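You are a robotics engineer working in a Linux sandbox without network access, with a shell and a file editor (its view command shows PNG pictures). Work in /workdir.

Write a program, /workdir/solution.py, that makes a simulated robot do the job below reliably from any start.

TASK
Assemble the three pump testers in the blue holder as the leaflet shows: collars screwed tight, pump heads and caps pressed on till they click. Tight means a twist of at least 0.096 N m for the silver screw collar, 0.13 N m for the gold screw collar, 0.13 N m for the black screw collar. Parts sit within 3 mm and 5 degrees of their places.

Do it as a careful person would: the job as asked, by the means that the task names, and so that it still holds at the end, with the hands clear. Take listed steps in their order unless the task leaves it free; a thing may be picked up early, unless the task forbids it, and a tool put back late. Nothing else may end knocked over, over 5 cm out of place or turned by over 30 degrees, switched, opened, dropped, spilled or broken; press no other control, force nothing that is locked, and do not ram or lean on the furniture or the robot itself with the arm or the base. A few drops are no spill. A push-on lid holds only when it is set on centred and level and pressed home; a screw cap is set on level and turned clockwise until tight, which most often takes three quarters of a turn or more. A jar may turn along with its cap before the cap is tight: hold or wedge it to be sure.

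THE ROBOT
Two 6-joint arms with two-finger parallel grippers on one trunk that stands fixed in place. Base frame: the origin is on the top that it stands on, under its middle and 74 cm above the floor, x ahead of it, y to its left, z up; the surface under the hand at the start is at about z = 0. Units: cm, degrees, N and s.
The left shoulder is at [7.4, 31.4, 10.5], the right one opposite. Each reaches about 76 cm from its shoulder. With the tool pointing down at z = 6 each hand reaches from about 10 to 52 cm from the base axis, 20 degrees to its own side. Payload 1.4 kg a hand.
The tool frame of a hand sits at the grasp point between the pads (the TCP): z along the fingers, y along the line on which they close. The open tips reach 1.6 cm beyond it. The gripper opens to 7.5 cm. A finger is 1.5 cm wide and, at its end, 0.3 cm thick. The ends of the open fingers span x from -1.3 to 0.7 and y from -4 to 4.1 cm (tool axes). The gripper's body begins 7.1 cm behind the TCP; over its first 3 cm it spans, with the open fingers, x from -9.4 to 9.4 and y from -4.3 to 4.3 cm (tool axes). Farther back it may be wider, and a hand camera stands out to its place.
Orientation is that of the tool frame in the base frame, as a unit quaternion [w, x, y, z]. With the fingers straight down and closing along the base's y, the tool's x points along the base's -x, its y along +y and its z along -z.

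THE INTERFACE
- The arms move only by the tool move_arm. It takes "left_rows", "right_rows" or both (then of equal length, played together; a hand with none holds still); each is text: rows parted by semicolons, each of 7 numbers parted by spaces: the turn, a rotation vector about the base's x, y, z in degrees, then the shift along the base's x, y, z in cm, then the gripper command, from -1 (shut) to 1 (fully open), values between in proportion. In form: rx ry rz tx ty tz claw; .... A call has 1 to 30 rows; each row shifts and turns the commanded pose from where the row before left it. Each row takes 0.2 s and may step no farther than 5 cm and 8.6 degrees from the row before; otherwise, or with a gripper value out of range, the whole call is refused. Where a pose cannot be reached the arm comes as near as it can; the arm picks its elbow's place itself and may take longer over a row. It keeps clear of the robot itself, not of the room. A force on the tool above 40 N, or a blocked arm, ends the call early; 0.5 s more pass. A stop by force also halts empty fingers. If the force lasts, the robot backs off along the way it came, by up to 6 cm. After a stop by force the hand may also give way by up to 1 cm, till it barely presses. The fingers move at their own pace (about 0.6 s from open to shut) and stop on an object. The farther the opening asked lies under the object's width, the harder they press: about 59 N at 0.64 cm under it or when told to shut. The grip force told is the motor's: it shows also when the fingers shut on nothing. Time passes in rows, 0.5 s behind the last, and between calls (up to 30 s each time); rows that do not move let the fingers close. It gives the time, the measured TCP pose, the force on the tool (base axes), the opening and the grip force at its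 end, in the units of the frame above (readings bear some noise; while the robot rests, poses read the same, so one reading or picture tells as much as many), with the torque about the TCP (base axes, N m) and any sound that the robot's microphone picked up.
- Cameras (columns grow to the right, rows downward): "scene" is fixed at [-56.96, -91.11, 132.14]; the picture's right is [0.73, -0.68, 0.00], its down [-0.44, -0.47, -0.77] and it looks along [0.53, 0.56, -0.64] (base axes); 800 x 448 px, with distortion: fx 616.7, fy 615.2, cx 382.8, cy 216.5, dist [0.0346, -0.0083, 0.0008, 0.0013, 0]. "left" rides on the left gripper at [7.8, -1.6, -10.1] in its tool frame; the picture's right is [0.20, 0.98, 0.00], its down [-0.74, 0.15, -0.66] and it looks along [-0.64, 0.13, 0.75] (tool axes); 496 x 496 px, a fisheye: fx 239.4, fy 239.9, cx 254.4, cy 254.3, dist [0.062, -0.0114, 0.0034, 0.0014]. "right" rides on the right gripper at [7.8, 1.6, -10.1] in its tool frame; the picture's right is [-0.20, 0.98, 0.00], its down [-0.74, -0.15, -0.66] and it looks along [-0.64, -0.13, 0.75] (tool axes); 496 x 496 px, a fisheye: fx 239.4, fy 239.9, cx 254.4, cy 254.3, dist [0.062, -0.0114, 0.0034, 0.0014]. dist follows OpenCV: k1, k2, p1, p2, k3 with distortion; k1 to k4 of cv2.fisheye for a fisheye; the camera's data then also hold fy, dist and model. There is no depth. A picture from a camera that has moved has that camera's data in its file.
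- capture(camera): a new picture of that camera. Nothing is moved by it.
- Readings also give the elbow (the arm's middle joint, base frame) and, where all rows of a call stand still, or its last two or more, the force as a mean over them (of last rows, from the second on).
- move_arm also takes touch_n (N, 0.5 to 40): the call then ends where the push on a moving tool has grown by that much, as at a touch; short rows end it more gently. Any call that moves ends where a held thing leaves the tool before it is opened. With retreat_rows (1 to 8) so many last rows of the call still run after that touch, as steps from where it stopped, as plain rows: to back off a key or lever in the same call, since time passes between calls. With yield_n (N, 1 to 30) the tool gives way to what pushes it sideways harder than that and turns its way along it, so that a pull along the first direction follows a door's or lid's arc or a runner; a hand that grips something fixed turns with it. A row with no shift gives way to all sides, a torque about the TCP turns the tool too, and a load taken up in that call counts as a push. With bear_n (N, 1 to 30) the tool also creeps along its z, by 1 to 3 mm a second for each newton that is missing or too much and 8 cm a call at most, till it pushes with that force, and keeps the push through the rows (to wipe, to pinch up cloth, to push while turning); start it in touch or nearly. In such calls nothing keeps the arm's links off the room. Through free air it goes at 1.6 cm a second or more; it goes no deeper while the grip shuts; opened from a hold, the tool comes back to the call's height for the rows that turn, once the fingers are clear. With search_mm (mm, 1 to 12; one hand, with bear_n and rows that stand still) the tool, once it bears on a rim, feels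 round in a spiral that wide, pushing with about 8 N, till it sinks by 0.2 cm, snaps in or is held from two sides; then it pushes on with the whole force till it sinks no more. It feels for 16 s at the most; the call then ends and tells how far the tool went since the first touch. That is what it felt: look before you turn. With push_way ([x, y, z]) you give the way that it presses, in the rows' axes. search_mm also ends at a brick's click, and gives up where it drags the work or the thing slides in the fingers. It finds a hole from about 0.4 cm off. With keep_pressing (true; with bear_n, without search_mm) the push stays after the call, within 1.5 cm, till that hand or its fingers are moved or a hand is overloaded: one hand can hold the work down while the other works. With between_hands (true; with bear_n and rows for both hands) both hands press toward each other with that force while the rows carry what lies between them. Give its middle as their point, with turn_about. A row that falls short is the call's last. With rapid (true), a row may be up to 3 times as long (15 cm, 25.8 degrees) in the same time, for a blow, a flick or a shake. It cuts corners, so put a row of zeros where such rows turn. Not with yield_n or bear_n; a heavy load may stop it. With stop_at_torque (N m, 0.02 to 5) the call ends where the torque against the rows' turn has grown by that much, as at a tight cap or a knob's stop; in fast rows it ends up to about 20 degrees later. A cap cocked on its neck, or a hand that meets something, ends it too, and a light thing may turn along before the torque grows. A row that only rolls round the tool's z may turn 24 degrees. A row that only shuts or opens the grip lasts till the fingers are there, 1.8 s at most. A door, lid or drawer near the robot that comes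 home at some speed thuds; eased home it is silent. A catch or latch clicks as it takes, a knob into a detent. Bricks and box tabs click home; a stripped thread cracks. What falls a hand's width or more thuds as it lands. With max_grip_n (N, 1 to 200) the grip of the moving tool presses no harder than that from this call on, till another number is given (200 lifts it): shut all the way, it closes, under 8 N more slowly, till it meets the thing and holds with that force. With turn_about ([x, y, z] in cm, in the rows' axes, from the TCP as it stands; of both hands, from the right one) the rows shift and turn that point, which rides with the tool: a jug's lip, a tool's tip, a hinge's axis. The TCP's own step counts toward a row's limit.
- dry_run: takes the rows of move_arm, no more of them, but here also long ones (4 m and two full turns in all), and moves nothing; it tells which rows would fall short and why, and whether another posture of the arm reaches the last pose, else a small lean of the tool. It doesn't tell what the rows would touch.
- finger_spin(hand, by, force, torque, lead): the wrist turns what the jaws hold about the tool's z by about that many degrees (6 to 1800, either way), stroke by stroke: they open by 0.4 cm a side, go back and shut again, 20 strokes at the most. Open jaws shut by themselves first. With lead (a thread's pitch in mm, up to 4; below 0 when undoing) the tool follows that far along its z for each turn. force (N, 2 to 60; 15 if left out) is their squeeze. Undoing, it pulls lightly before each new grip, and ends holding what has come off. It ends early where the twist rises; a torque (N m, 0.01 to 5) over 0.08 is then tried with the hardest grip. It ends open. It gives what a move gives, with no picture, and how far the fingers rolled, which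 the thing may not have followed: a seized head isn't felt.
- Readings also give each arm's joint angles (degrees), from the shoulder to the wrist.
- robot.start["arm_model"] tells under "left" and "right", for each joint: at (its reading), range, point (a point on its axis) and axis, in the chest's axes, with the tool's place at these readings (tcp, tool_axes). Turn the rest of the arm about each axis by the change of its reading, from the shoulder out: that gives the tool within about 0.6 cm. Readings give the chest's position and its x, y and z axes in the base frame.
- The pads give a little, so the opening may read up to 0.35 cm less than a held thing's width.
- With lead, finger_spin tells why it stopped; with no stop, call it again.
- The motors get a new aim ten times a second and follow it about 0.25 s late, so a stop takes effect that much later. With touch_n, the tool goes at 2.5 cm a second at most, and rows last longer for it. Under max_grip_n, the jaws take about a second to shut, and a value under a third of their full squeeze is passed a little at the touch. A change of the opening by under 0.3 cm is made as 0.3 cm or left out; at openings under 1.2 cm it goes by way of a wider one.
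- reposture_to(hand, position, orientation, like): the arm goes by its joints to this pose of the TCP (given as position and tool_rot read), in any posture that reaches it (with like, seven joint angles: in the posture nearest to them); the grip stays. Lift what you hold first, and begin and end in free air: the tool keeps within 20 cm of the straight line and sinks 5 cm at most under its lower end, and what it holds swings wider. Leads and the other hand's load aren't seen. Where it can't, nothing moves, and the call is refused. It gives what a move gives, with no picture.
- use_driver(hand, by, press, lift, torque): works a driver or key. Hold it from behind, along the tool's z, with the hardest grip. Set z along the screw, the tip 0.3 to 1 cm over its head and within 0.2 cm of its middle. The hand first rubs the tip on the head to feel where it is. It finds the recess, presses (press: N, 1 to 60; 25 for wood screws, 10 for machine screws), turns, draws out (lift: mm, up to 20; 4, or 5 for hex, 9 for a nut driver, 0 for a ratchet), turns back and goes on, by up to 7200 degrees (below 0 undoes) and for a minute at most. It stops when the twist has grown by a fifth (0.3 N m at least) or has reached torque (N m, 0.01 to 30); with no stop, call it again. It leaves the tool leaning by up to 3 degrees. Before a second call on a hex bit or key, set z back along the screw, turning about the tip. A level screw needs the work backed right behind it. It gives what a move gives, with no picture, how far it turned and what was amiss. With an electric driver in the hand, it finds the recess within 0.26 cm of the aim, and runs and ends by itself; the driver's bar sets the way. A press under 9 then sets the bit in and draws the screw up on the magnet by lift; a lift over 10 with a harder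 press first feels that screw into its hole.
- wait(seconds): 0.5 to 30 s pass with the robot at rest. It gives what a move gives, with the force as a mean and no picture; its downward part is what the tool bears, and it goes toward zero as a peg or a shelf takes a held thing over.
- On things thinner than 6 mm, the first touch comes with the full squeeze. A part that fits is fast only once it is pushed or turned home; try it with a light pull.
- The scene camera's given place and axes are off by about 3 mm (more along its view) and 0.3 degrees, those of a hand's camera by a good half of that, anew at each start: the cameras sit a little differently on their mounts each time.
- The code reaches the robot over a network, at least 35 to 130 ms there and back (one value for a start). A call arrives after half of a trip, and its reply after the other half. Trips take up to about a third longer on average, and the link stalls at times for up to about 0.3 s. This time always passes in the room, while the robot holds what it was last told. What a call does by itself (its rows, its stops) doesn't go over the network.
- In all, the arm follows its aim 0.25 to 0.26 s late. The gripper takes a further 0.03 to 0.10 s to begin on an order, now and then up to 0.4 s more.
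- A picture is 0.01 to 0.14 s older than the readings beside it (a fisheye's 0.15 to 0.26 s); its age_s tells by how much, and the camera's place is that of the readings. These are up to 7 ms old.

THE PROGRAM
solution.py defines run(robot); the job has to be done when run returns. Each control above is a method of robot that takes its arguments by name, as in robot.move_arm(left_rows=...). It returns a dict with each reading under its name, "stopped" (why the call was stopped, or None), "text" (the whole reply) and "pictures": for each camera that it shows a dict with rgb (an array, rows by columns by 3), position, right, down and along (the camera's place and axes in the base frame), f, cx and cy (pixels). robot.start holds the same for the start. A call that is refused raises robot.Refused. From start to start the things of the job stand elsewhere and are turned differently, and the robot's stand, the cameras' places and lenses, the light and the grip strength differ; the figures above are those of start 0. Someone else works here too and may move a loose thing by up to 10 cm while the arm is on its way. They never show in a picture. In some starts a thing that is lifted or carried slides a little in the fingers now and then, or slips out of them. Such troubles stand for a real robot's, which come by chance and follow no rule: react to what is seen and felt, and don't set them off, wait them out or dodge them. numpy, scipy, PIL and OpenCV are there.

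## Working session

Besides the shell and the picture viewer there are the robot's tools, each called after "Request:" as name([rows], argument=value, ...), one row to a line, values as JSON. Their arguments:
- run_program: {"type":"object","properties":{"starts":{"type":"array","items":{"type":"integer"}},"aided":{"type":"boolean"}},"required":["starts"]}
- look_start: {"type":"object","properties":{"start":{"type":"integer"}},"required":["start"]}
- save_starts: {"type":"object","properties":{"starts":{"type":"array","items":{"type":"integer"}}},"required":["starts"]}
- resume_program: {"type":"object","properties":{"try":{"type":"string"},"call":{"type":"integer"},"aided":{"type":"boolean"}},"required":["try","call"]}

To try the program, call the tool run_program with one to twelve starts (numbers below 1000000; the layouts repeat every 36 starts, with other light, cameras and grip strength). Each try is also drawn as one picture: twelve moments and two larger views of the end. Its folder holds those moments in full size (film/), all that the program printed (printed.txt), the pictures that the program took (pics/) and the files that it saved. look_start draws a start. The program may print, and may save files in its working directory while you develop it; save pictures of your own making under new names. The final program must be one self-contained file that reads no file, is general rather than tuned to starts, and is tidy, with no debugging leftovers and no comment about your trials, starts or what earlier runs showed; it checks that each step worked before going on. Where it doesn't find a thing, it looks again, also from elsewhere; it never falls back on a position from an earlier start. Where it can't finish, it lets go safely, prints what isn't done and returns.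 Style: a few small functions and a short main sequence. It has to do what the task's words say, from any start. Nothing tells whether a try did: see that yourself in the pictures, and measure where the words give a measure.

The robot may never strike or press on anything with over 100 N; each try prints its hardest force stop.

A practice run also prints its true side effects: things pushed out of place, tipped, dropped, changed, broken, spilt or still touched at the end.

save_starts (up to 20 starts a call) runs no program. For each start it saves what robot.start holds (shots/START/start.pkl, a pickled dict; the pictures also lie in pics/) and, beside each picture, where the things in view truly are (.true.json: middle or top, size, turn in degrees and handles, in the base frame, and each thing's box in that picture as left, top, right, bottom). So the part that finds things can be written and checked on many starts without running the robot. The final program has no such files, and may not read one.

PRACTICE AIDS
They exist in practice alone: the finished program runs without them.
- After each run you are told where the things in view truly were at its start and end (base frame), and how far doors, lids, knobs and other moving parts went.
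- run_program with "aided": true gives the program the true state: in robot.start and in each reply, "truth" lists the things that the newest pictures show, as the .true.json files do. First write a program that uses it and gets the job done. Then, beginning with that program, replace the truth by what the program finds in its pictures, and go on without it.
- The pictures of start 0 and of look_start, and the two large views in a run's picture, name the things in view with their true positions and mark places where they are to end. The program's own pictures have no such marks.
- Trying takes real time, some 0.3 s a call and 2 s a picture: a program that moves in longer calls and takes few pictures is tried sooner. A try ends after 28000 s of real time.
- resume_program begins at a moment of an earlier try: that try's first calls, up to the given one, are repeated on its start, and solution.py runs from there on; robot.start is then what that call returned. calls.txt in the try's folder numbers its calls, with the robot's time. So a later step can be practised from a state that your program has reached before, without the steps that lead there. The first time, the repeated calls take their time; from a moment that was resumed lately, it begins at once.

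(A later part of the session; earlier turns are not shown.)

```bash
cd /workdir && grep -B14 -A8 "straight move leaves" runs/031_start42/trace.txt | grep -v "look\|orient" | cut -c1-190; echo; grep -B8 -A3 "held up on their way to the serum collar" runs/031_start67/trace.txt | grep -v "look\|orient" | cut -c1-190; echo; grep -B18 -A1 "do not hold the cleanser collar" runs/031_start46/trace.txt | grep -v "look\|orient" | cut -c1-190; echo;  grep -B8 -A1 "held up on their way to the foundation cap" runs/031_start52/trace.txt | grep -v "look\|orient" | cut -c1-190
```

```text
[174 312]    lower insert -> 0.00 at [-0.15  0.01  0.  ] F [ 2.1 -3.1  2.4] TRUE [-0.01  0.    0.  ] tilt 1
[174 312]   INSERTED cleanser bottle left e 0.12 at [-0.13  0.01  0.12] hops 0 TRUE [-0.01  0.    0.  ] tilt 1
[175 313]    push release f 0 at [26.13  4.76  8.77] miss [-0.03 -0.02 -0.03] rot [ 0.07 -0.06 -0.09] F [-2.3  1.7 -4.3] w 4.18 
[176 314]    grip release (5.38,) w 5.38 f 0.1
[177 316]    line shift [26.1   4.69 12.83] f 0 miss [-0.18  0.17 -0.13] rot [0.99 0.58 0.07] F [-2.7  4.  -3.4] w 5.38 
[179 317]   as_seen shows shift [-0.11  0.07 -0.11] edges 127 
[179 317]   fit shows cleanser bottle score 0.55 paint 0.45 moved [ 0.01 -0.07  0.17] rot [0. 0. 0.] T-B [-0.12  0.01 -0.06] (along 0.12 across 0.01) tilt 0/0
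[179 317] DONE cleanser bottle hops 0 time 63 T-B [ 0.01 -0.    0.  ] tilt 0/0
[179 317] PICK foundation bottle left at [ 15.25 -29.44   4.6 ] grasp 1 pitch 65 spin 128 score 0.27 RELAY [ 30.69 -21.44   4.6 ] T-B [-0.09  0.25  0.  ] tilt 0/0
[180 334]    travel left [ 15.8  -28.84  13.78] miss [-0.36 -0.21 -1.49] q [-67.53  48.68  45.77  40.68 146.8   38.6 ]
[182 336]   fit locate foundation bottle score 0.41 paint 0.39 moved [0.01 0.17 0.  ] rot [ 0.    0.   -9.84] T-B [-0.11  0.08  0.  ] (along -0.01 across -0.13) tilt 0/0
[182 336] Trying again: a straight move leaves the arm's reach.
[183 337]    push back_off f 0 at [ 16.27 -28.73  15.37] miss [-0.13  0.11 -0.11] rot [ 0.53  0.21 -0.08] F [ 2.2 -3.8  0.7] w 3.28 
[184 338]    line shift [ 16.27 -28.73  17.87] f 0 miss [-0.04  0.06 -0.58] rot [0.96 0.07 0.05] F [-4.7  8.6 -3.1] w 3.28 
[184 338] PICK foundation bottle right at [ 15.26 -29.27   4.6 ] grasp 1 pitch 5 spin 248 score 0.25 RELAY [17.13 -8.62  4.6 ] T-B [-0.11  0.08  0.  ] tilt 0/0
[185 357]    travel left [17.73 47.52 21.17] miss [-0.03  0.11 -0.63] q [ 55.79 -42.44 119.77  55.61  92.91  -1.6 ]
[186 360]    travel right [ 15.19 -29.24  14.3 ] miss [-0.42 -0.11 -0.21] q [ -2.4  -36.69 123.62  84.2   92.11  22.4 ]
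[188 361]   fit locate foundation bottle score 0.46 paint 0.47 moved [ 0.06 -0.2   0.  ] rot [0.   0.   6.87] T-B [-0.17  0.28  0.  ] (along 0.26 across 0.19) tilt 0/0

[364 602]   fit shows cleanser pump score 0.38 paint 0.51 moved [0.12 0.06 0.09] rot [0. 0. 0.] T-B [-0.1  -0.19 -0.27] (along -0.15 across -0.15) tilt 0/0
[364 602] DONE cleanser pump hops 0 time 68 T-B [ 0.   -0.   -0.05] tilt 0/0
[364 602] PICK serum collar left at [34.25 -7.92  0.9 ] grasp 0 pitch 15 spin 232 score 0.99  T-B [-0.2  -0.05  0.  ] tilt 0/0
[365 606]    travel left [34.39 -7.73  6.42] miss [-0.05  0.33 -0.61] q [-53.08  47.19  48.2   78.61 104.89  68.6 ]
[367 607]   fit locate serum collar score 0.60 paint 0.52 moved [-0.19  0.11  0.  ] rot [0. 0. 0.] T-B [-0.02 -0.16  0.  ] (along -0.14 across 0.08) tilt 0/0
[368 610]    settle approach [34.21 -7.62  6.42] miss [-0.13  0.22 -0.17] rot [ 0.2   0.29 -0.08] lines 1 bias [-0.14 -0.61  0.57 -0.06 -0.08  0.16]
[373 622]    settle approach [34.21 -7.62  2.42] miss [ 0.2  -0.11  0.51] rot [-0.66 -0.52 -0.34] lines 5 bias [-0.1  -0.26 -0.23  0.03 -0.03  0.15]
[373 622] Trying again: the fingers are held up on their way to the serum collar.
[374 623]    push back_off f 0 at [33.92 -7.51  1.73] miss [ 0.09 -0.02  0.18] rot [-0.18 -0.01  0.11] F [ 0.9 -1.1 -1. ] w 3.71 
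[375 625]    line shift [33.92 -7.51  6.23] f 0 miss [0.02 0.21 0.03] rot [ 0.51 -0.11  0.33] F [ 1.7 -3.1  1. ] w 3.71 
[375 625] PICK cleanser collar left at [35.   -2.67  0.9 ] grasp 0 pitch 15 spin 22 score 0.99  T-B [0.05 0.1  0.  ] tilt 0/0

[736 1288]   fit check_hold cleanser collar score 0.56 paint 0.56 moved [-0.06  0.    0.02] rot [1.28 0.17 0.01] T-B [-0.19 -0.15  0.21] (along 0.13 across 0.20) tilt 2/2
[736 1288]   fit check_hold cleanser collar score 0.49 paint 0.56 moved [-0.    0.02  0.03] rot [2.17 0.28 0.02] T-B [-0.24 -0.17  0.2 ] (along 0.14 across 0.26) tilt 2/3
[738 1292]    lower insert -> 0.15 at [-0.12 -0.13  0.15] F [-1.9 -1.6 -1. ] TRUE [0.09 0.09 0.6 ] tilt 1
[738 1292]   INSERTED cleanser collar right e 0.00 at [-0.22 -0.13  0.15] hops 0 TRUE [0.09 0.09 0.6 ] tilt 1
[739 1293]    grip screw (0, np.float64(21.0)) w 3.18 f 24.1
[740 1294]     orbit -20 lag 0.08 Mz 0.10 miss [-0.01 -0.02  0.04] rot [-0.24  0.12 -0.02] F [ 0.1 -0.6  1.4] w 3.18
[741 1296]     orbit -40 lag 0.10 Mz 0.10 miss [-0.06  0.06  0.04] rot [-0.01 -0.09 -0.01] F [ 0.7 -1.  -0.2] w 3.18
[742 1297]     orbit -60 lag 0.13 Mz 0.11 miss [-0.08  0.09  0.11] rot [ 0.34 -0.34 -0.15] F [-2.8 -5.  -1.2] w 3.18
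[743 1298]     orbit -80 lag 0.08 Mz 0.00 miss [-0.19  0.12  0.11] rot [ 0.53 -0.33  0.25] F [1.9 2.3 3.7] w 3.18
[744 1299]     orbit -100 lag 0.11 Mz 0.07 miss [-0.09  0.2   0.16] rot [ 0.6  -0.29 -0.  ] F [-3.1 -5.6 -1.1] w 3.18
[745 1301]     orbit -120 lag 0.09 Mz 0.05 miss [-0.07  0.26  0.16] rot [ 0.75 -0.45  0.17] F [-3.6 -6.1 -1.2] w 3.18
[746 1302]     orbit -140 lag 0.20 Mz 0.05 miss [0.01 0.28 0.18] rot [ 0.59 -0.53 -0.43] F [-4.6 -6.1 -0.5] w 3.18
[747 1303]     orbit -145 lag 0.17 Mz 0.07 miss [-0.04  0.32  0.17] rot [ 0.56 -0.56 -0.15] F [-1.3 -0.6  1.4] w 3.18
[748 1304]    push screw f 0 at [31.53 -0.76 12.49] miss [-0.06  0.04 -0.06] rot [ 0.03  0.12 -0.06] F [ 1.5  1.9 -0.2] w 3.18 
[749 1305]    grip screw (4.25,) w 4.26 f 0.0
[750 1311]     orbit 55 lag -0.07 Mz -0.05 miss [-0.16 -0.08  0.03] rot [-0.08  0.44 -0.09] F [-4.2 -4.4 -3.1] w 4.26
[753 1318]    settle screw [31.72 -1.04 12.49] miss [-0.   -0.09 -0.04] rot [-0.14  0.09 -0.02] lines 3 bias [ 0.01 -0.49  0.64 -0.39 -0.09 -0.06]
[754 1320]    grip screw (0, np.float64(21.0)) w 3.33 f 15.8
[754 1320] Trying again: the fingers do not hold the cleanser collar.
[755 1321]    push back_off f 0 at [31.75 -0.97 12.48] miss [-0.01 -0.04  0.01] rot [-0.03  0.06 -0.04] F [0.4 2.2 0.8] w 3.33 

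[1141 1957]    line shift [ 28.4  -22.83   6.09] f 0 miss [0.07 1.1  0.47] rot [3.2  1.99 0.53] F [-2.6 -3.3 -1.9] w 4.26 
[1141 1957] PICK foundation cap right at [ 27.68 -21.51   1.59] grasp 0 pitch 55 spin 0 score 0.95  T-B [ 0.25 -0.69  0.01] tilt 90/90
[1142 1964]    travel right [ 28.49 -22.9    6.33] miss [0.08 1.31 0.17] q [-11.2   17.75 114.62  72.56  62.89  42.49]
[1144 1965]   fit locate foundation cap score 0.64 paint 0.70 moved [ 0.36 -0.75  0.  ] rot [-0.   -0.   -2.58] T-B [-0.11  0.06  0.01] (along 0.11 across -0.06) tilt 90/90
[1146 1970]    settle approach [ 28.78 -23.69   6.33] miss [0.1  1.07 0.6 ] rot [-1.52  0.15 -0.05] lines 2 bias [-0.09 -1.99 -1.84  1.57  1.24  0.95]
[1151 1983]    settle approach [ 28.78 -23.69   2.33] miss [0.25 0.15 0.46] rot [-0.72 -0.22 -1.08] lines 5 bias [ 1.88 -2.5  -1.38  1.67  1.61  2.5 ]
[1151 1983] Trying again: the fingers are held up on their way to the foundation cap.
[1152 1984]    push back_off f 0 at [ 28.48 -23.89   1.79] miss [0.07 0.05 0.08] rot [-0.41  0.08 -0.58] F [-1.  -1.3  3.8] w 4.26 
```

```bash
cd /workdir; ls; wc -l src/*; df -h /workdir | tail -1; du -sh /workdir
```

```text
__pycache__
a.txt
aid.py
b.txt
build.sh
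cal1.py
cell0.pkl
cell19.pkl
cell33.pkl
cell6.pkl
cell8.pkl
cell8r.pkl
cells
core.py
crop.py
db.py
dev.py
dev_solution.py
dv.py
edges.pkl
fake.py
geo.py
hold.py
j1.py
j2.py
j3.py
j4.py
j5.py
k1.py
k2.py
k3.py
k4.py
k5.py
k6.py
k7.py
k8.py
k9.py
kin.py
m1.py
m2.py
m3.py
m4.py
mem.txt
mkviews.py
mont.py
n1.py
n2.py
n3.py
n4.py
n5.py
n6.py
o1.txt
o2.txt
ov.py
p1.py
p1_030_start62.pkl
p1_031_start52.pkl
p2.py
p3.py
p3_030_start62.pkl
p3_031_start52.pkl
p4.py
p5.py
p6.py
pics
plotl.py
poses.pkl
poses2.pkl
runs
shots
shotsdb.py
solution.py
src
src_old1
src_old2
src_old3
src_old4
src_old5
src_old6
start0
t1.py
t2.py
t3.py
t4.py
t5.py
t6.py
t7.py
t8.py
t9.py
tr.py
truth.py
u1.py
u10.py
u11.py
u12.py
u13.py
u2.py
u3.py
u4.py
u5.py
u6.py
u7.py
u8.py
u9.py
v
views.pkl
w1.py
w10.pkl
w10.py
w11.py
w12.py
w13.py
w14.py
w15.py
w2.py
w3.py
w4.py
w5.py
w6.py
w7.py
w8.py
w9.py
xp.py
z1.py
z10.py
z2.py
z3.py
z4.py
z5.pkl
z5.py
z6.py
z7.py
z8.py
z9.py
  322 src/a_base.py
  292 src/b_arm.py
  331 src/c_cell.py
  176 src/d_parts.py
  218 src/e_sight.py
  144 src/f_plan.py
  289 src/g_skills.py
  128 src/h_main.py
 1900 total
/dev/vda        252G  4.0G   78G   5% /
2.6G	/workdir
```

```bash
cd /workdir; cat src/a_base.py src/b_arm.py
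```

```text
"""Assemble the three pump testers in the blue holder, step by step as the leaflet shows.

Both arms first calibrate themselves by looking at the holder. The loose parts are found with
the hand cameras, looked at again just before each grasp, and checked after each step.
Units: cm, radians, N. Joint angles follow the right arm's sign convention for both arms.
"""
import re
from dataclasses import dataclass, field
from itertools import combinations, islice, product

import cv2
import numpy as np
from scipy.ndimage import maximum_filter
from scipy.optimize import linear_sum_assignment
from scipy.sparse.csgraph import dijkstra
from scipy.spatial.transform import Rotation

DEG = np.pi / 180
UP = np.array([0.0, 0.0, 1.0])
RANDOM = np.random.default_rng(0)


class Trouble(Exception):
    """A step did not work out."""


class Hopeless(Exception):
    """There is no use in trying again."""


# ---------------------------------------------------------------- geometry

def turn(axis, angle):
    """Rotation matrices about the coordinate axis 0, 1 or 2."""
    angle = np.asarray(angle, float)
    i, j = (axis + 1) % 3, (axis + 2) % 3
    R = np.zeros(angle.shape + (3, 3))
    R[..., axis, axis] = 1
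    R[..., i, i] = R[..., j, j] = np.cos(angle)
    R[..., j, i], R[..., i, j] = np.sin(angle), -np.sin(angle)
    return R


def exp(vector):
    return Rotation.from_rotvec(vector).as_matrix()


def log(R):
    return Rotation.from_matrix(R).as_rotvec()


def norm(v):
    return np.linalg.norm(v, axis=-1)


def unit(v):
    return v / np.maximum(norm(v), 1e-12)[..., None]


def vec(*values):
    return np.array(values, float)


def sideways(shift):
    """A shift as a motion (shift, turn)."""
    return np.r_[shift, 0, 0, 0]


def grid(*axes):
    return np.array(list(product(*axes)), float)


def solve(residual, x, sigma, centre=None, robust=None, rounds=4):
    """Gauss-Newton with a Gaussian prior and Cauchy weights; gives x and its information."""
    centre = x if centre is None else centre
    for _ in range(rounds):
        r = residual(x)
        J = np.array([(residual(x + step) - r) * 1e3 for step in np.diag(sigma) * 1e-3]).T
        weight = 1 / (1 + (r / robust) ** 2) if robust else np.ones(len(r))
        H = (J.T * weight) @ J + np.eye(len(x))
        x = x - sigma * np.linalg.solve(H, J.T @ (weight * r) + (x - centre) / sigma)
    return x, H / np.outer(sigma, sigma)


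# ---------------------------------------------------------------- kinematics

SIDE = {"left": 1, "right": -1}
DOWN = np.diag([-1.0, 1.0, -1.0])
LOWEST = vec(-140, -80, 12, -85, 22, -118) * DEG
HIGHEST = vec(140, 110, 168, 88, 158, 118) * DEG
UPPER_ARM, FOREARM, WRIST, TOOL = 26.4, vec(24.5, 0, 6), 7.4, vec(4.4, 0, 16.626)


def links(shoulder, q):
    """Origins and axes of the six links; the last are those of the tool."""
    q1, q2, q3, q4, q5, q6 = np.moveaxis(q, -1, 0)
    R1 = turn(2, q1)
    R2, R3, R4 = (R1 @ turn(1, a) for a in (q2, q2 + q3 - np.pi / 2, q2 + q3 + q4 - np.pi))
    R5 = R4 @ turn(0, np.pi / 2 - q5)
    R6 = R5 @ DOWN @ turn(2, q6)
    steps = [np.broadcast_to(shoulder, R1.shape[:-1]), R1 @ vec(2, 0, 0),
             R2 @ UP * UPPER_ARM, R3 @ FOREARM, -R4 @ UP * WRIST, R6 @ TOOL]
    return np.cumsum(steps, axis=0), [R1, R2, R3, R4, R5, R6]


def forward(shoulder, q):
    P, R = links(shoulder, q)
    return P[5], R[5]


def inverse(shoulder, p, R):
    """Joint angles for tool poses; NaN where the arm is too short."""
    w = p - R @ TOOL - shoulder
    q1 = np.arctan2(w[..., 1], w[..., 0])
    local = turn(2, -q1) @ R
    pitch = np.arctan2(-local[..., 0, 2], -local[..., 2, 2])
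    q5 = np.arccos(np.clip(local[..., 1, 2], -1, 1))
    rest = DOWN @ turn(0, q5 - np.pi / 2) @ turn(1, -pitch) @ local
    out = np.hypot(w[..., 0], w[..., 1]) - 2 + WRIST * np.sin(pitch)
    up = w[..., 2] + WRIST * np.cos(pitch)
    a, b = UPPER_ARM, norm(FOREARM)
    with np.errstate(invalid="ignore"):
        bend = np.arccos((out ** 2 + up ** 2 - a * a - b * b) / (2 * a * b))
    q2 = np.arctan2(out, up) - np.arctan2(b * np.sin(bend), a + b * np.cos(bend))
    q3 = bend + np.arctan2(FOREARM[2], FOREARM[0])
    q6 = np.arctan2(rest[..., 1, 0], rest[..., 0, 0])
    return np.stack([q1, q2, q3, pitch + np.pi - q2 - q3, q5, q6], -1)


def jacobian(q, point=np.zeros(3)):
    """How a point of the tool shifts, and how the tool turns, with each joint."""
    P, R = links(np.zeros(3), q)
    axes = np.array([R[0][..., 2], *[R[1][..., 1]] * 3, -R[3][..., 0], R[5][..., 2]])
    shifts = np.cross(axes, P[5] + R[5] @ point - P[[0, 1, 2, 3, 4, 4]])
    return np.moveaxis(np.concatenate([shifts, axes], -1), 0, -1)


def gravity(q):
    """Rough torques of the arm's weight on its four middle joints (N m)."""
    P, R = links(np.zeros(3), q)
    masses = [(1.5, (P[1] + P[2]) / 2), (1.0, (P[2] + P[3]) / 2), (0.8, P[4] + R[3] @ vec(3, 0, 1)),
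              (0.55, P[4] + R[5] @ vec(0.5, 0, 7))]
    axes = [R[0][..., 1]] * 3 + [-R[3][..., 0]]
    moments = [sum(0.098 * m * (at - P[j + 1]) for m, at in masses[j:]) for j in range(4)]
    return np.stack([(np.cross(UP, moment) * axis).sum(-1) for moment, axis in zip(moments, axes)], -1)


def attitude(yaw, tilt):
    """Tool axes with the fingers closing level, tilted from straight down toward `yaw`."""
    return turn(2, yaw) @ turn(1, -np.asarray(tilt)) @ DOWN


# ---------------------------------------------------------------- collision model

FINGER = np.array([(x, y, z, r) for z, y, r, xs in (
    (1.35, 0.15, 0.27, (-0.35, 0.4)), (0.5, 0.25, 0.45, (-0.9, 0.3)), (-0.6, 0.3, 0.5, (-1.7, -0.7, 0.3)),
    (-2, 0.6, 0.8, (-2.5, -1.3, 0)), (-3.7, 0.9, 1.15, (-3.6, -1.9, -0.2)),
    (-5.7, 1.2, 1.6, (-5.4, -3, -0.5)), (-6.9, 1.2, 1.4, (-8,))) for x in xs])
PALM = np.array([(x, y, -8.4, 2.2) for x in (-7.4, -4.4, -1.2) for y in (-2.6, 0, 2.6)]
                + [(-4.4, 0, z, 3.2) for z in (-12, -15.5)])
BOOM = np.array([(1.5, -0.7, -12.6, 1.2), (5, -1.2, -12.5, 1.2), (8.4, -1.6, -10.8, 1.7), (10.3, -1.6, -12.3, 2.1)])
LIMBS = {1: [(0, 0, z, 4.6) for z in (9, 15, 21, 26.4)], 2: [(x, 0, 6, 4.2) for x in (4, 10, 16, 21)],
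         3: [(0, 0, 0, 4.5), (3.5, 0, -2.5, 3.5), (4.5, 0, -7.4, 3.5), (7.3, 0, -7.4, 3.6)]}


def hand_balls(side, opening):
    finger = FINGER + vec(0, opening / 2, 0, 0)
    return np.vstack([BOOM * vec(1, side, 1, 1), finger, finger * vec(1, -1, 1, 1), PALM])


def arm_balls(shoulder, q, hand):
    """Centres (n, balls, 3) and radii of the balls that cover the limbs and then the hand."""
    P, R = links(shoulder, q)
    sets = [(k, np.array(balls)) for k, balls in LIMBS.items()] + [(5, hand)]
    centres = [P[k][:, None] + balls[:, :3] @ R[k].transpose(0, 2, 1) for k, balls in sets]
    return np.concatenate(centres, 1), np.concatenate([balls[:, 3] for _, balls in sets])


@dataclass
class Solid:
    """A box whose upright edges are rounded by `radius`; with no width it is a cylinder."""
    centre: np.ndarray
    half: np.ndarray
    radius: float = 0.0
    R: np.ndarray = field(default_factory=lambda: np.eye(3))

    def distance(self, points):
        d = np.abs((points - self.centre) @ self.R) - self.half
        flat = np.hypot(np.maximum(d[..., 0], 0), np.maximum(d[..., 1], 0)) - self.radius
        return np.hypot(np.maximum(flat, 0), np.maximum(d[..., 2], 0))

    def moved(self, p, R):
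        return Solid(p + R @ self.centre, self.half, self.radius, R @ self.R)


def box(low, high):
    return Solid(np.add(low, high) / 2, np.subtract(high, low) / 2)


def post(x, y, radius, top, foot=0.0):
    return Solid(vec(x, y, (foot + top) / 2), vec(0, 0, (top - foot) / 2), radius)


def clearance(shoulder, q, hand, solids):
    """How far the arm stays from the solids, the table and itself, at each posture."""
    centres, radii = arm_balls(shoulder, q, hand)
    limbs = sum(map(len, LIMBS.values()))
    free = ((centres[..., 2] - radii) * np.where(radii < 0.5, 5, 1.4)).min(1)
    column = post(*shoulder[:2], 5, 14)
    free = np.minimum(free, (column.distance(centres[:, limbs:]) - radii[limbs:]).min(1))
    between = norm(centres[:, limbs + 2:, None][:, ::2] - centres[:, None, :8])
    free = np.minimum(free, 1 + 2 * (between - radii[limbs + 2::2, None] - radii[:8]).min((1, 2)))
    low, high = centres.min((0, 1)) - 8, centres.max((0, 1)) + 8
    for solid in solids:
        if norm(solid.centre - np.clip(solid.centre, low, high)) < norm(solid.half) + solid.radius:
            free = np.minimum(free, (solid.distance(centres) - radii).min(1))
    return free


# What the controller keeps a hand out of: an arm's foot, its shoulder and its upper arm, each in its own frame.
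KEEP_OUT = (Solid(vec(-0.3, 0, -10.5), vec(0.7, 8.4, 5.4), 3.1), Solid(vec(1, 0, -0.3), vec(1.8, 0.6, 3), 3.6),
            Solid(vec(-2.3, 0, 11.6), vec(0, 2.7, 17), 4.3))
PARKED = vec(55, -42, 120, 55, 90, 0) * DEG


def parked(side):
    return PARKED * vec(side, 1, 1, 1, 1, 1)


def allowed_room(side, motors, hand):
    """How far a hand stays from where the controller stops it, at its own arm or at the other, parked one."""
    p, R = forward(np.zeros(3), motors)
    centres, room = p[:, None] + hand[:, :3] @ R.transpose(0, 2, 1), []
    for points, posture in (centres, motors), (centres + vec(0, 60 * side, 0), parked(-side)[None]):
        P, R = links(np.zeros(3), posture)
        local = points, points @ R[0], (points - P[1][:, None]) @ R[1]
        room += [(solid.distance(x) - hand[:, 3]).min(1) for solid, x in zip(KEEP_OUT, local)]
    return np.min(room, 0)


ROBOT_SOLIDS = [post(0, 0, 5.3, 11), Solid(vec(-7.5, 0, 33), vec(0, 0, 25), 4, turn(1, -0.32)),
                box((2.4, 20, 0), (9.6, 40, 0.5)), box((2.4, -40, 0), (9.6, -20, 0.5))]


# ---------------------------------------------------------------- cameras

class View:
    """A hand camera's picture with its fisheye lens and the pose (R, t) from which it was taken."""

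    def __init__(self, picture):
        self.rgb = np.asarray(picture["rgb"], np.float32)
        self.R = np.array([picture[key] for key in ("right", "down", "along")]).T
        self.t = np.array(picture["position"], float)
        self.focal, self.middle = vec(picture["f"], picture["fy"]), vec(picture["cx"], picture["cy"])
        self.bend, self.field, self.wood = [*picture["dist"][3::-1], 1], None, None

    def lens(self, X):
        """Pixels of points in the camera's own frame."""
        r = np.hypot(X[..., 0], X[..., 1]) + 1e-9
        angle = np.arctan2(r, X[..., 2])
        return X[..., :2] * (angle * np.polyval(self.bend, angle * angle) / r)[..., None] * self.focal + self.middle

    def project(self, points):
        return self.lens((points - self.t) @ self.R)

    def rays(self, pixels):
        """Directions of pixels in the camera's own frame."""
        flat = (pixels - self.middle) / self.focal
        angle = bent = norm(flat)
        for _ in range(10):
            angle = bent / np.polyval(self.bend, angle * angle)
        return np.concatenate([unit(flat) * np.sin(angle)[..., None], np.cos(angle)[..., None]], -1)


def sample(image, pixels):
    """Values of an image at pixels of any shape; zero outside."""
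    flat = pixels.reshape(-1, 2).astype(np.float32)
    padded = np.resize(flat, (len(flat) // 1024 + 1, 1024, 2))
    values = cv2.remap(image, padded, None, cv2.INTER_LINEAR)
    return values.reshape(-1, *image.shape[2:])[:len(flat)].reshape(*pixels.shape[:-1], *image.shape[2:])


def blueness(rgb):
    return (rgb[..., 2] - rgb[..., 0]) / (rgb[..., 2] + rgb[..., 0] + 12)


def outline(corners, counts, inward=1):
    """Edge marks round a flat polygon: rows of (point, direction along, direction to the inside)."""
    corners = np.array(corners, float)
    normal = unit(np.cross(corners[1] - corners[0], corners[2] - corners[1]))
    marks = []
    for a, b, n in zip(corners, np.roll(corners, -1, 0), counts):
        along = unit(b - a)
        marks += [(a + (b - a) * (i + 1) / (n + 1), along, inward * np.cross(normal, along)) for i in range(n)]
    return np.array(marks)


def rectangle(x0, x1, y0, y1, z):
    return [(x0, y0, z), (x1, y0, z), (x1, y1, z), (x0, y1, z)]


def edge_normals(view, marks):
    """Pixels of edge marks (in the camera's frame) and the image normals that point inside."""
    at = view.lens(marks[:, 0])
    along, inside = (view.lens(marks[:, 0] + 0.01 * marks[:, i]) - at for i in (1, 2))
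    normal = unit(along[:, ::-1] * vec(-1, 1))
    return at, normal * np.where((normal * inside).sum(1) < 0, -1, 1)[:, None]


def profiles(image, at, normal, reach):
    """Image values along the normals, in quarter pixels from -reach - 2 to reach + 2."""
    steps = np.arange(-reach - 2, reach + 2.01, 0.25)
    line = at[:, None] + steps[:, None] * normal[:, None]
    return np.mean([sample(image, line + k * (normal[:, ::-1] * vec(-1, 1))[:, None]) for k in (-0.8, 0, 0.8)], 0)


def steepest(strength, reach):
    """Place (pixels along the normal) and height of the peak of each row of edge strengths."""
    k = np.clip(strength.argmax(1), 1, strength.shape[1] - 2)
    a, b, c = (strength[np.arange(len(k)), k + i] for i in (-1, 0, 1))
    offset = (k + np.clip(0.5 * (a - c) / (a - 2 * b + c - 1e-6), -1, 1)) / 4 - reach
    return offset, np.where(np.abs(offset) < reach - 0.3, b, 0)


# ---------------------------------------------------------------- one arm

# A calibration holds the joints' zero and scale errors, their sag per N m, the turn and the
# shift of the camera on its mount, and the shift of the shoulder.
CALIBRATION_MEAN = np.r_[np.zeros(12), vec(0.05, 0.2, 0.2, 0.6) * DEG, np.zeros(9)]
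CALIBRATION_SIGMA = np.r_[[2.5 * DEG] * 6, 0.002, 0.008, [0.004] * 3, 0.002, vec(0.05, 0.15, 0.3, 0.4) * DEG,
                          [0.2 * DEG] * 3, [0.16] * 3, 0.8, 0.4, 0.5]
FULL_OPENING = 7.5
GRIP = vec(0, 0, 0.9)  # the point between the fingertips that holds a part
STIFFNESS = vec(80, 80, 80, 10, 10, 10)  # N m per radian
LEVERS = vec(36, 34, 30, 20, 20, 13)  # about how many cm the hand moves per radian
SIGNS = grid([1], *[(1, -1)] * 5)
FADE = (2.4, 2.05, 1.7, 1.4, 1.15, 0.9, 0.7, 0)  # how a tremor dies away, in units of the friction


def friction(q):
    """How far friction can keep each joint from its aim."""
    return (vec(0.28, 0.3, 0.3, 0.65, 0.54, 0.43) + 0.065 * np.r_[0, np.abs(gravity(q)[:2]), 0, 0, 0]) * DEG


class Arm:
    """Moves one arm through true tool poses, which its calibration links to the motors' angles."""

    def __init__(self, robot, name):
        self.robot, self.name, self.side = robot, name, SIDE[name]
        self.nominal, self.calibration = vec(6, 30 * self.side, 10.5), CALIBRATION_MEAN.copy()
        self.opening, self.part, self.held, self.held_width = FULL_OPENING, None, None, 0.0
        self.bias, self.doubt, self.clicked = np.zeros(6), 1.0, False
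        self.read(robot.start)
        self.aim = self.motors.copy()
        p, R = forward(self.nominal, self.motors)
        lens = View(robot.start["pictures"][name])
        self.mount = R.T @ (lens.t - p), R.T @ lens.R

    def read(self, reply):
        """Takes a reply's readings; the tool's pose refines the coarsely rounded joint angles."""
        self.reply, self.width = reply, reply[self.name + "_width"]
        self.clicked |= bool(re.search("snap|click", str(reply.get("heard"))))
        self.force = np.array(reply[self.name + "_contact_force"])
        self.moment = np.array(reply[self.name + "_moment"])
        q = np.delete(reply[self.name + "_joint angles"], 2) * DEG
        if self.side > 0:
            q = q * vec(-1, 1, 1, 1, -1, -1) + vec(0, 0, 0, 0, np.pi, 0)
        J = jacobian(q)[:3]
        miss = reply[self.name + "_position"] - forward(self.nominal, q)[0]
        self.motors = q + J.T @ np.linalg.solve(J @ J.T + 400 * np.eye(3), miss)

    @property
    def shoulder(self):
        return self.nominal + self.calibration[22:]

    @staticmethod
    def error(q, calibration):
        sag = gravity(q) * calibration[12:16]
        return calibration[:6] + (q - (LOWEST + HIGHEST) / 2) * calibration[6:12] + sag @ np.eye(6)[1:5]

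    @property
    def is_parked(self):
        return np.abs(self.joints() - parked(self.side)).max() < 8 * DEG

    def joints(self):
        return self.motors + self.error(self.motors, self.calibration)

    def pose(self):
        return forward(self.shoulder, self.joints())

    def to_motors(self, q):
        return q - self.error(q - self.error(q, self.calibration), self.calibration)

    def camera_mount(self, calibration=None):
        calibration = self.calibration if calibration is None else calibration
        return self.mount[0] + calibration[19:22], self.mount[1] @ exp(calibration[16:19])

    def camera(self, motors, calibration):
        p, R = forward(self.nominal + calibration[22:], motors + self.error(motors, calibration))
        t, M = self.camera_mount(calibration)
        return R @ M, p + R @ t

    def look(self):
        self.read(self.robot.wait(seconds=0.5))
        view = View(self.robot.capture(camera=self.name)["pictures"][self.name])
        view.arm, view.motors, view.width, view.edges = self, self.motors, self.width, []
        view.R, view.t = self.camera(self.motors, self.calibration)
        return view

    def hold(self, part):
        """Notes how a part sits in the fingers now; `held` is a copy of it in the tool's frame."""
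        p, R = self.pose()
        self.part, self.held, self.held_width = part, part.placed(-p @ R, R.T), self.width

    def bringing(self, goal, height=0.0):
        """The tool's pose that brings the held part to a height above a goal."""
        R = goal.R @ self.held.R.T
        return goal.p - R @ self.held.p + height * UP, R

    @property
    def tip(self):
        return self.held.p if self.part else GRIP

    def hand(self):
        return np.vstack([hand_balls(self.side, max(self.opening, self.width))] + ([self.held.balls()] if self.part else []))

    def clearance(self, q, hand, solids):
        return np.minimum(clearance(self.shoulder, q, hand, solids), 1.3 * allowed_room(self.side, self.to_motors(q), hand) - 0.1)

    def room(self, p, R, hand, solids):
        """Clearance at tool poses; negative where they are out of reach."""
        q = inverse(self.shoulder, p, R)
        slack = self.slack(q)
        free = np.full(len(q), -1.0)
        if (slack > 0).any():
            free[slack > 0] = self.clearance(q[slack > 0], hand, solids)
        return free

    def slack(self, q):
        """How far postures stay from the joints' ends and from the stretched elbow (radians)."""
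        motors = self.to_motors(q)
        slack = np.minimum(motors - LOWEST, HIGHEST - motors).min(-1)
        return np.nan_to_num(np.minimum(slack, motors[..., 2] - 32 * DEG), nan=-1) - 1.5 * DEG

    def strength(self, q, force, hand):
        """How safely (0 to 1) the aims can go as far beyond postures as it takes to press down with a force."""
        aims = self.to_motors(q) + self.bearing(q, force)
        slack = np.minimum(aims - LOWEST, HIGHEST - aims).min(-1)
        return np.clip(0.5 + allowed_room(self.side, aims, hand) / 2, 0.15, 1) * np.clip(1 + slack / (15 * DEG), 0.3, 1)

    def send(self, aims, **options):
        """Plays motor aims as rows; tells whether the arm was stopped."""
        stopped = any(self.call(aims[i:i + 30], options) for i in range(0, len(aims), 30))
        if part := self.part:
            part.go(self.held.placed(*self.pose()))
            if self.width < self.held_width - 0.4:
                self.part = None
                raise part.lost("slipped out of the fingers", fell=True)
        return stopped

    def call(self, aims, options):
        """Makes one call of rows, and keeps track of where it leaves the motors' aim."""
        path = np.vstack([self.aim, aims])
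        p, R = forward(self.nominal, path)
        steps = np.c_[log(R[1:] @ R[:-1].transpose(0, 2, 1)) / DEG, np.diff(p, axis=0)]
        claw = np.clip(2 * self.opening / FULL_OPENING - 1, -1, 1)
        rows = ";".join(" ".join(f"{v:.4f}" for v in (*step, claw)) for step in steps)
        try:
            self.read(self.robot.move_arm(**{self.name + "_rows": rows}, **options))
        except self.robot.Refused as refusal:
            raise Trouble(f"a move was refused: {refusal}") from refusal
        self.aim = self.motors.copy() if self.reply["stopped"] else path[-1]
        if short := re.search(r"out of reach.*row (\d+):.*by ([\d.]+) cm and ([\d.]+) deg", self.reply["text"]):
            k, shift, angle = int(short[1]), float(short[2]), float(short[3])
            lack = (shift + 0.2 * angle) / (norm(steps[k - 1, 3:]) + 0.2 * norm(steps[k - 1, :3]) + 1e-9)
            self.aim = path[k] + min(lack, 1) * (path[k - 1] - path[k])
        return bool(short or self.reply["stopped"])

    def play(self, aims, pace=3.5, rest=1):
        """Runs through motor aims in rows no longer than `pace` cm, then rests."""
        path = np.vstack([self.aim, aims])
        p, R = forward(self.shoulder, path)
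        turns = norm(log(R[1:] @ R[:-1].transpose(0, 2, 1))) / DEG
        effort = np.maximum(norm(np.diff(p, axis=0)) / pace, turns / min(7.5, 3 * pace))
        along = np.r_[0, np.cumsum(effort + 1e-9)]
        marks = np.linspace(0, along[-1], int(np.ceil(along[-1])) + 1)[1:]
        rows = np.array([np.interp(marks, along, joint) for joint in path.T]).T
        return self.send(np.vstack([rows] + [path[-1]] * rest))

    def swing(self, q):
        """Goes to motor angles by a straight line in the joints."""
        return self.play(np.linspace(self.aim, q, 40)[1:])

    def bearing(self, q, force):
        """How far the aims have to lie off for the tip to press down."""
        return -force / 100 * jacobian(q, self.tip)[..., 2, :] / STIFFNESS

    def aims_to(self, p, R, pace, force):
        """Motor aims along a straight line to a true pose, where the tip presses down with a force."""
        q = self.to_motors(inverse(self.shoulder, p, R))
        if np.isfinite(q).all():
            (p0, p1), (R0, R1) = forward(self.nominal, np.array([self.aim, q + self.bias + self.bearing(q, force)]))
            rows = int(max(norm(p1 - p0) / pace, norm(log(R1 @ R0.T)) / (2 * DEG))) + 1
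            s = np.linspace(0, 1, rows + 1)[1:, None]
            q = inverse(self.nominal, p0 + s * (p1 - p0), exp(s * log(R1 @ R0.T)) @ R0)
        if np.isnan(q).any():
            raise Trouble("a straight move leaves the arm's reach")
        return np.clip(q, LOWEST, HIGHEST)

    def tremble(self, aims, fade):
        """Plays aims with a tremor on them, which frees the joints from their friction."""
        J, tremors = jacobian(aims[-1], self.tip), SIGNS * friction(aims[-1])
        tremor = tremors[np.argmin(norm(tremors @ J.T * vec(1, 1, 1, 6, 6, 6)))]
        tremor *= min(1, 1.3 * DEG / norm(J[3:] @ tremor))
        swing = np.r_[[2.0] * len(aims), fade]
        swing[1::2] *= -1
        aims = np.vstack([aims] + [aims[-1]] * len(fade))
        return self.send(np.clip(aims + swing[:, None] * tremor, LOWEST, HIGHEST))

    def line(self, p, R, pace=0.9, force=0.0, fade=FADE):
        return self.tremble(self.aims_to(p, R, pace, force), fade)

    def push(self, p, R, force):
        return self.send(self.aims_to(p, R, 0.9, force))

    def orbit(self, axis, p, R, start, end, force=0.0):
        """Takes the tool, from a pose turned by `start`, round an upright axis through a point."""
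        T = turn(2, np.linspace(start, end, int(abs(end - start) / (3 * DEG)) + 3))
        q = self.to_motors(inverse(self.shoulder, axis + T @ (p - axis), T @ R))
        lead = np.tanh(np.gradient(q, axis=0) / abs(end - start) * len(q) * 60) * friction(q[-1])
        aims = q + self.bias + lead + self.bearing(q, force)
        return self.play(np.clip(aims, LOWEST, HIGHEST), 2.5, 0)

    def shift(self, offset):
        p, R = self.pose()
        self.line(p + offset, R, fade=[0])

    def miss(self, p, R):
        """The shift of the tip and the turn that are lacking to a pose of the tool."""
        p0, R0 = self.pose()
        return np.r_[p + R @ self.tip - p0 - R0 @ self.tip, log(R @ R0.T)]

    def settle(self, p, R, within=0.07, tries=4):
        """In free air, brings the tip onto its place, and learns by how much the joints rest off their aims."""
        for _ in range(tries):
            if self.line(p, R):
                break
            miss = self.miss(p, R)
            lack = np.clip(np.linalg.solve(jacobian(self.joints(), self.tip), miss), -DEG, DEG)
            self.bias = np.clip(self.bias + self.doubt * lack, -2.5 * DEG, 2.5 * DEG)
            self.doubt = 0.5
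            if norm(miss * vec(1, 1, 0.4, 4, 4, 4)) < within:
                break

    def grip(self, opening, force=None):
        """Sets the opening; shutting is done with a limit on the force."""
        self.opening, self.part = opening, None if opening else self.part
        self.send([self.aim] * (4 if force else 2), **({"max_grip_n": force} if force else {}))

    def waypoints(self, ends):
        """Postures above two postures and, at random, above the way between them."""
        share = np.r_[[0, 1] * 3, RANDOM.uniform(0, 1, 400)][:, None]
        p, R = forward(self.shoulder, ends[0] + share * (ends[1] - ends[0]))
        p[:6, 2] += (3, 3, 6, 6, 10, 10)
        p[6:] += np.c_[RANDOM.normal(0, 7, (400, 2)), RANDOM.uniform(0, 1, 400) * np.maximum(32 - p[6:, 2], 3)]
        R[6:] = turn(2, RANDOM.normal(0, 0.4, 400)) @ R[6:]
        q = inverse(self.shoulder, p, R)
        q = q[np.isfinite(q).all(1)]
        return np.clip(q, LOWEST + 8 * DEG, HIGHEST - 8 * DEG)

    def route(self, goal, solids, margin):
        """True postures along a free way to a posture, from a lazily checked road map; or None."""
        ends, hand = np.array([self.joints(), goal]), self.hand()
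        at_ends = self.clearance(ends, hand, solids)

        def free(q):
            need = [np.maximum(room - 0.3 + 0.25 * norm((q - end) * LEVERS), min(room - 0.05, 0)) for end, room in zip(ends, at_ends)]
            return (upright(q) > lowest) & (self.clearance(q, hand, solids) >= np.minimum(np.minimum(*need), margin))

        def upright(q):
            full = self.part and self.part.kind == "bottle"
            return forward(self.shoulder, q)[1][:, 2] @ self.held.R[:, 2] if full else np.ones(len(q))

        lowest = upright(ends).min() - 0.1
        nodes = self.waypoints(ends)
        nodes = np.vstack([ends, nodes[free(nodes)][:80]])
        length, legs = norm((nodes[:, None] - nodes) * LEVERS), {}
        for _ in range(300):
            before = dijkstra(length + 4 * (length > 0), indices=1, return_predecessors=True)[1]
            if before[0] < 0:
                return None
            way = [0]
            while way[-1] != 1:
                way.append(before[way[-1]])
            for i, j in zip(way, way[1:]):
                if (i, j) not in legs:
                    steps = np.linspace(nodes[i], nodes[j], int(length[i, j] / 1.2) + 3)[1:]
                    if not free(steps[:-1]).all():
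                        length[i, j] = length[j, i] = 0
                        break
                    legs[i, j] = steps
            else:
                return np.vstack([legs[leg] for leg in zip(way, way[1:])])
        return None

    def travel(self, p, R, solids):
        for margin in (2.2, 1.3, 0.7):
            path = self.route(inverse(self.shoulder, p, R), solids, margin)
            if path is not None:
                self.doubt = 1.0
                if self.play(np.clip(self.to_motors(path) + self.bias, LOWEST, HIGHEST), 3.5 if margin > 2 else 2):
                    raise Trouble(f"the {self.name} arm was stopped on its way: {self.reply['stopped']}")
                return
        raise Trouble(f"no free way for the {self.name} arm")
```

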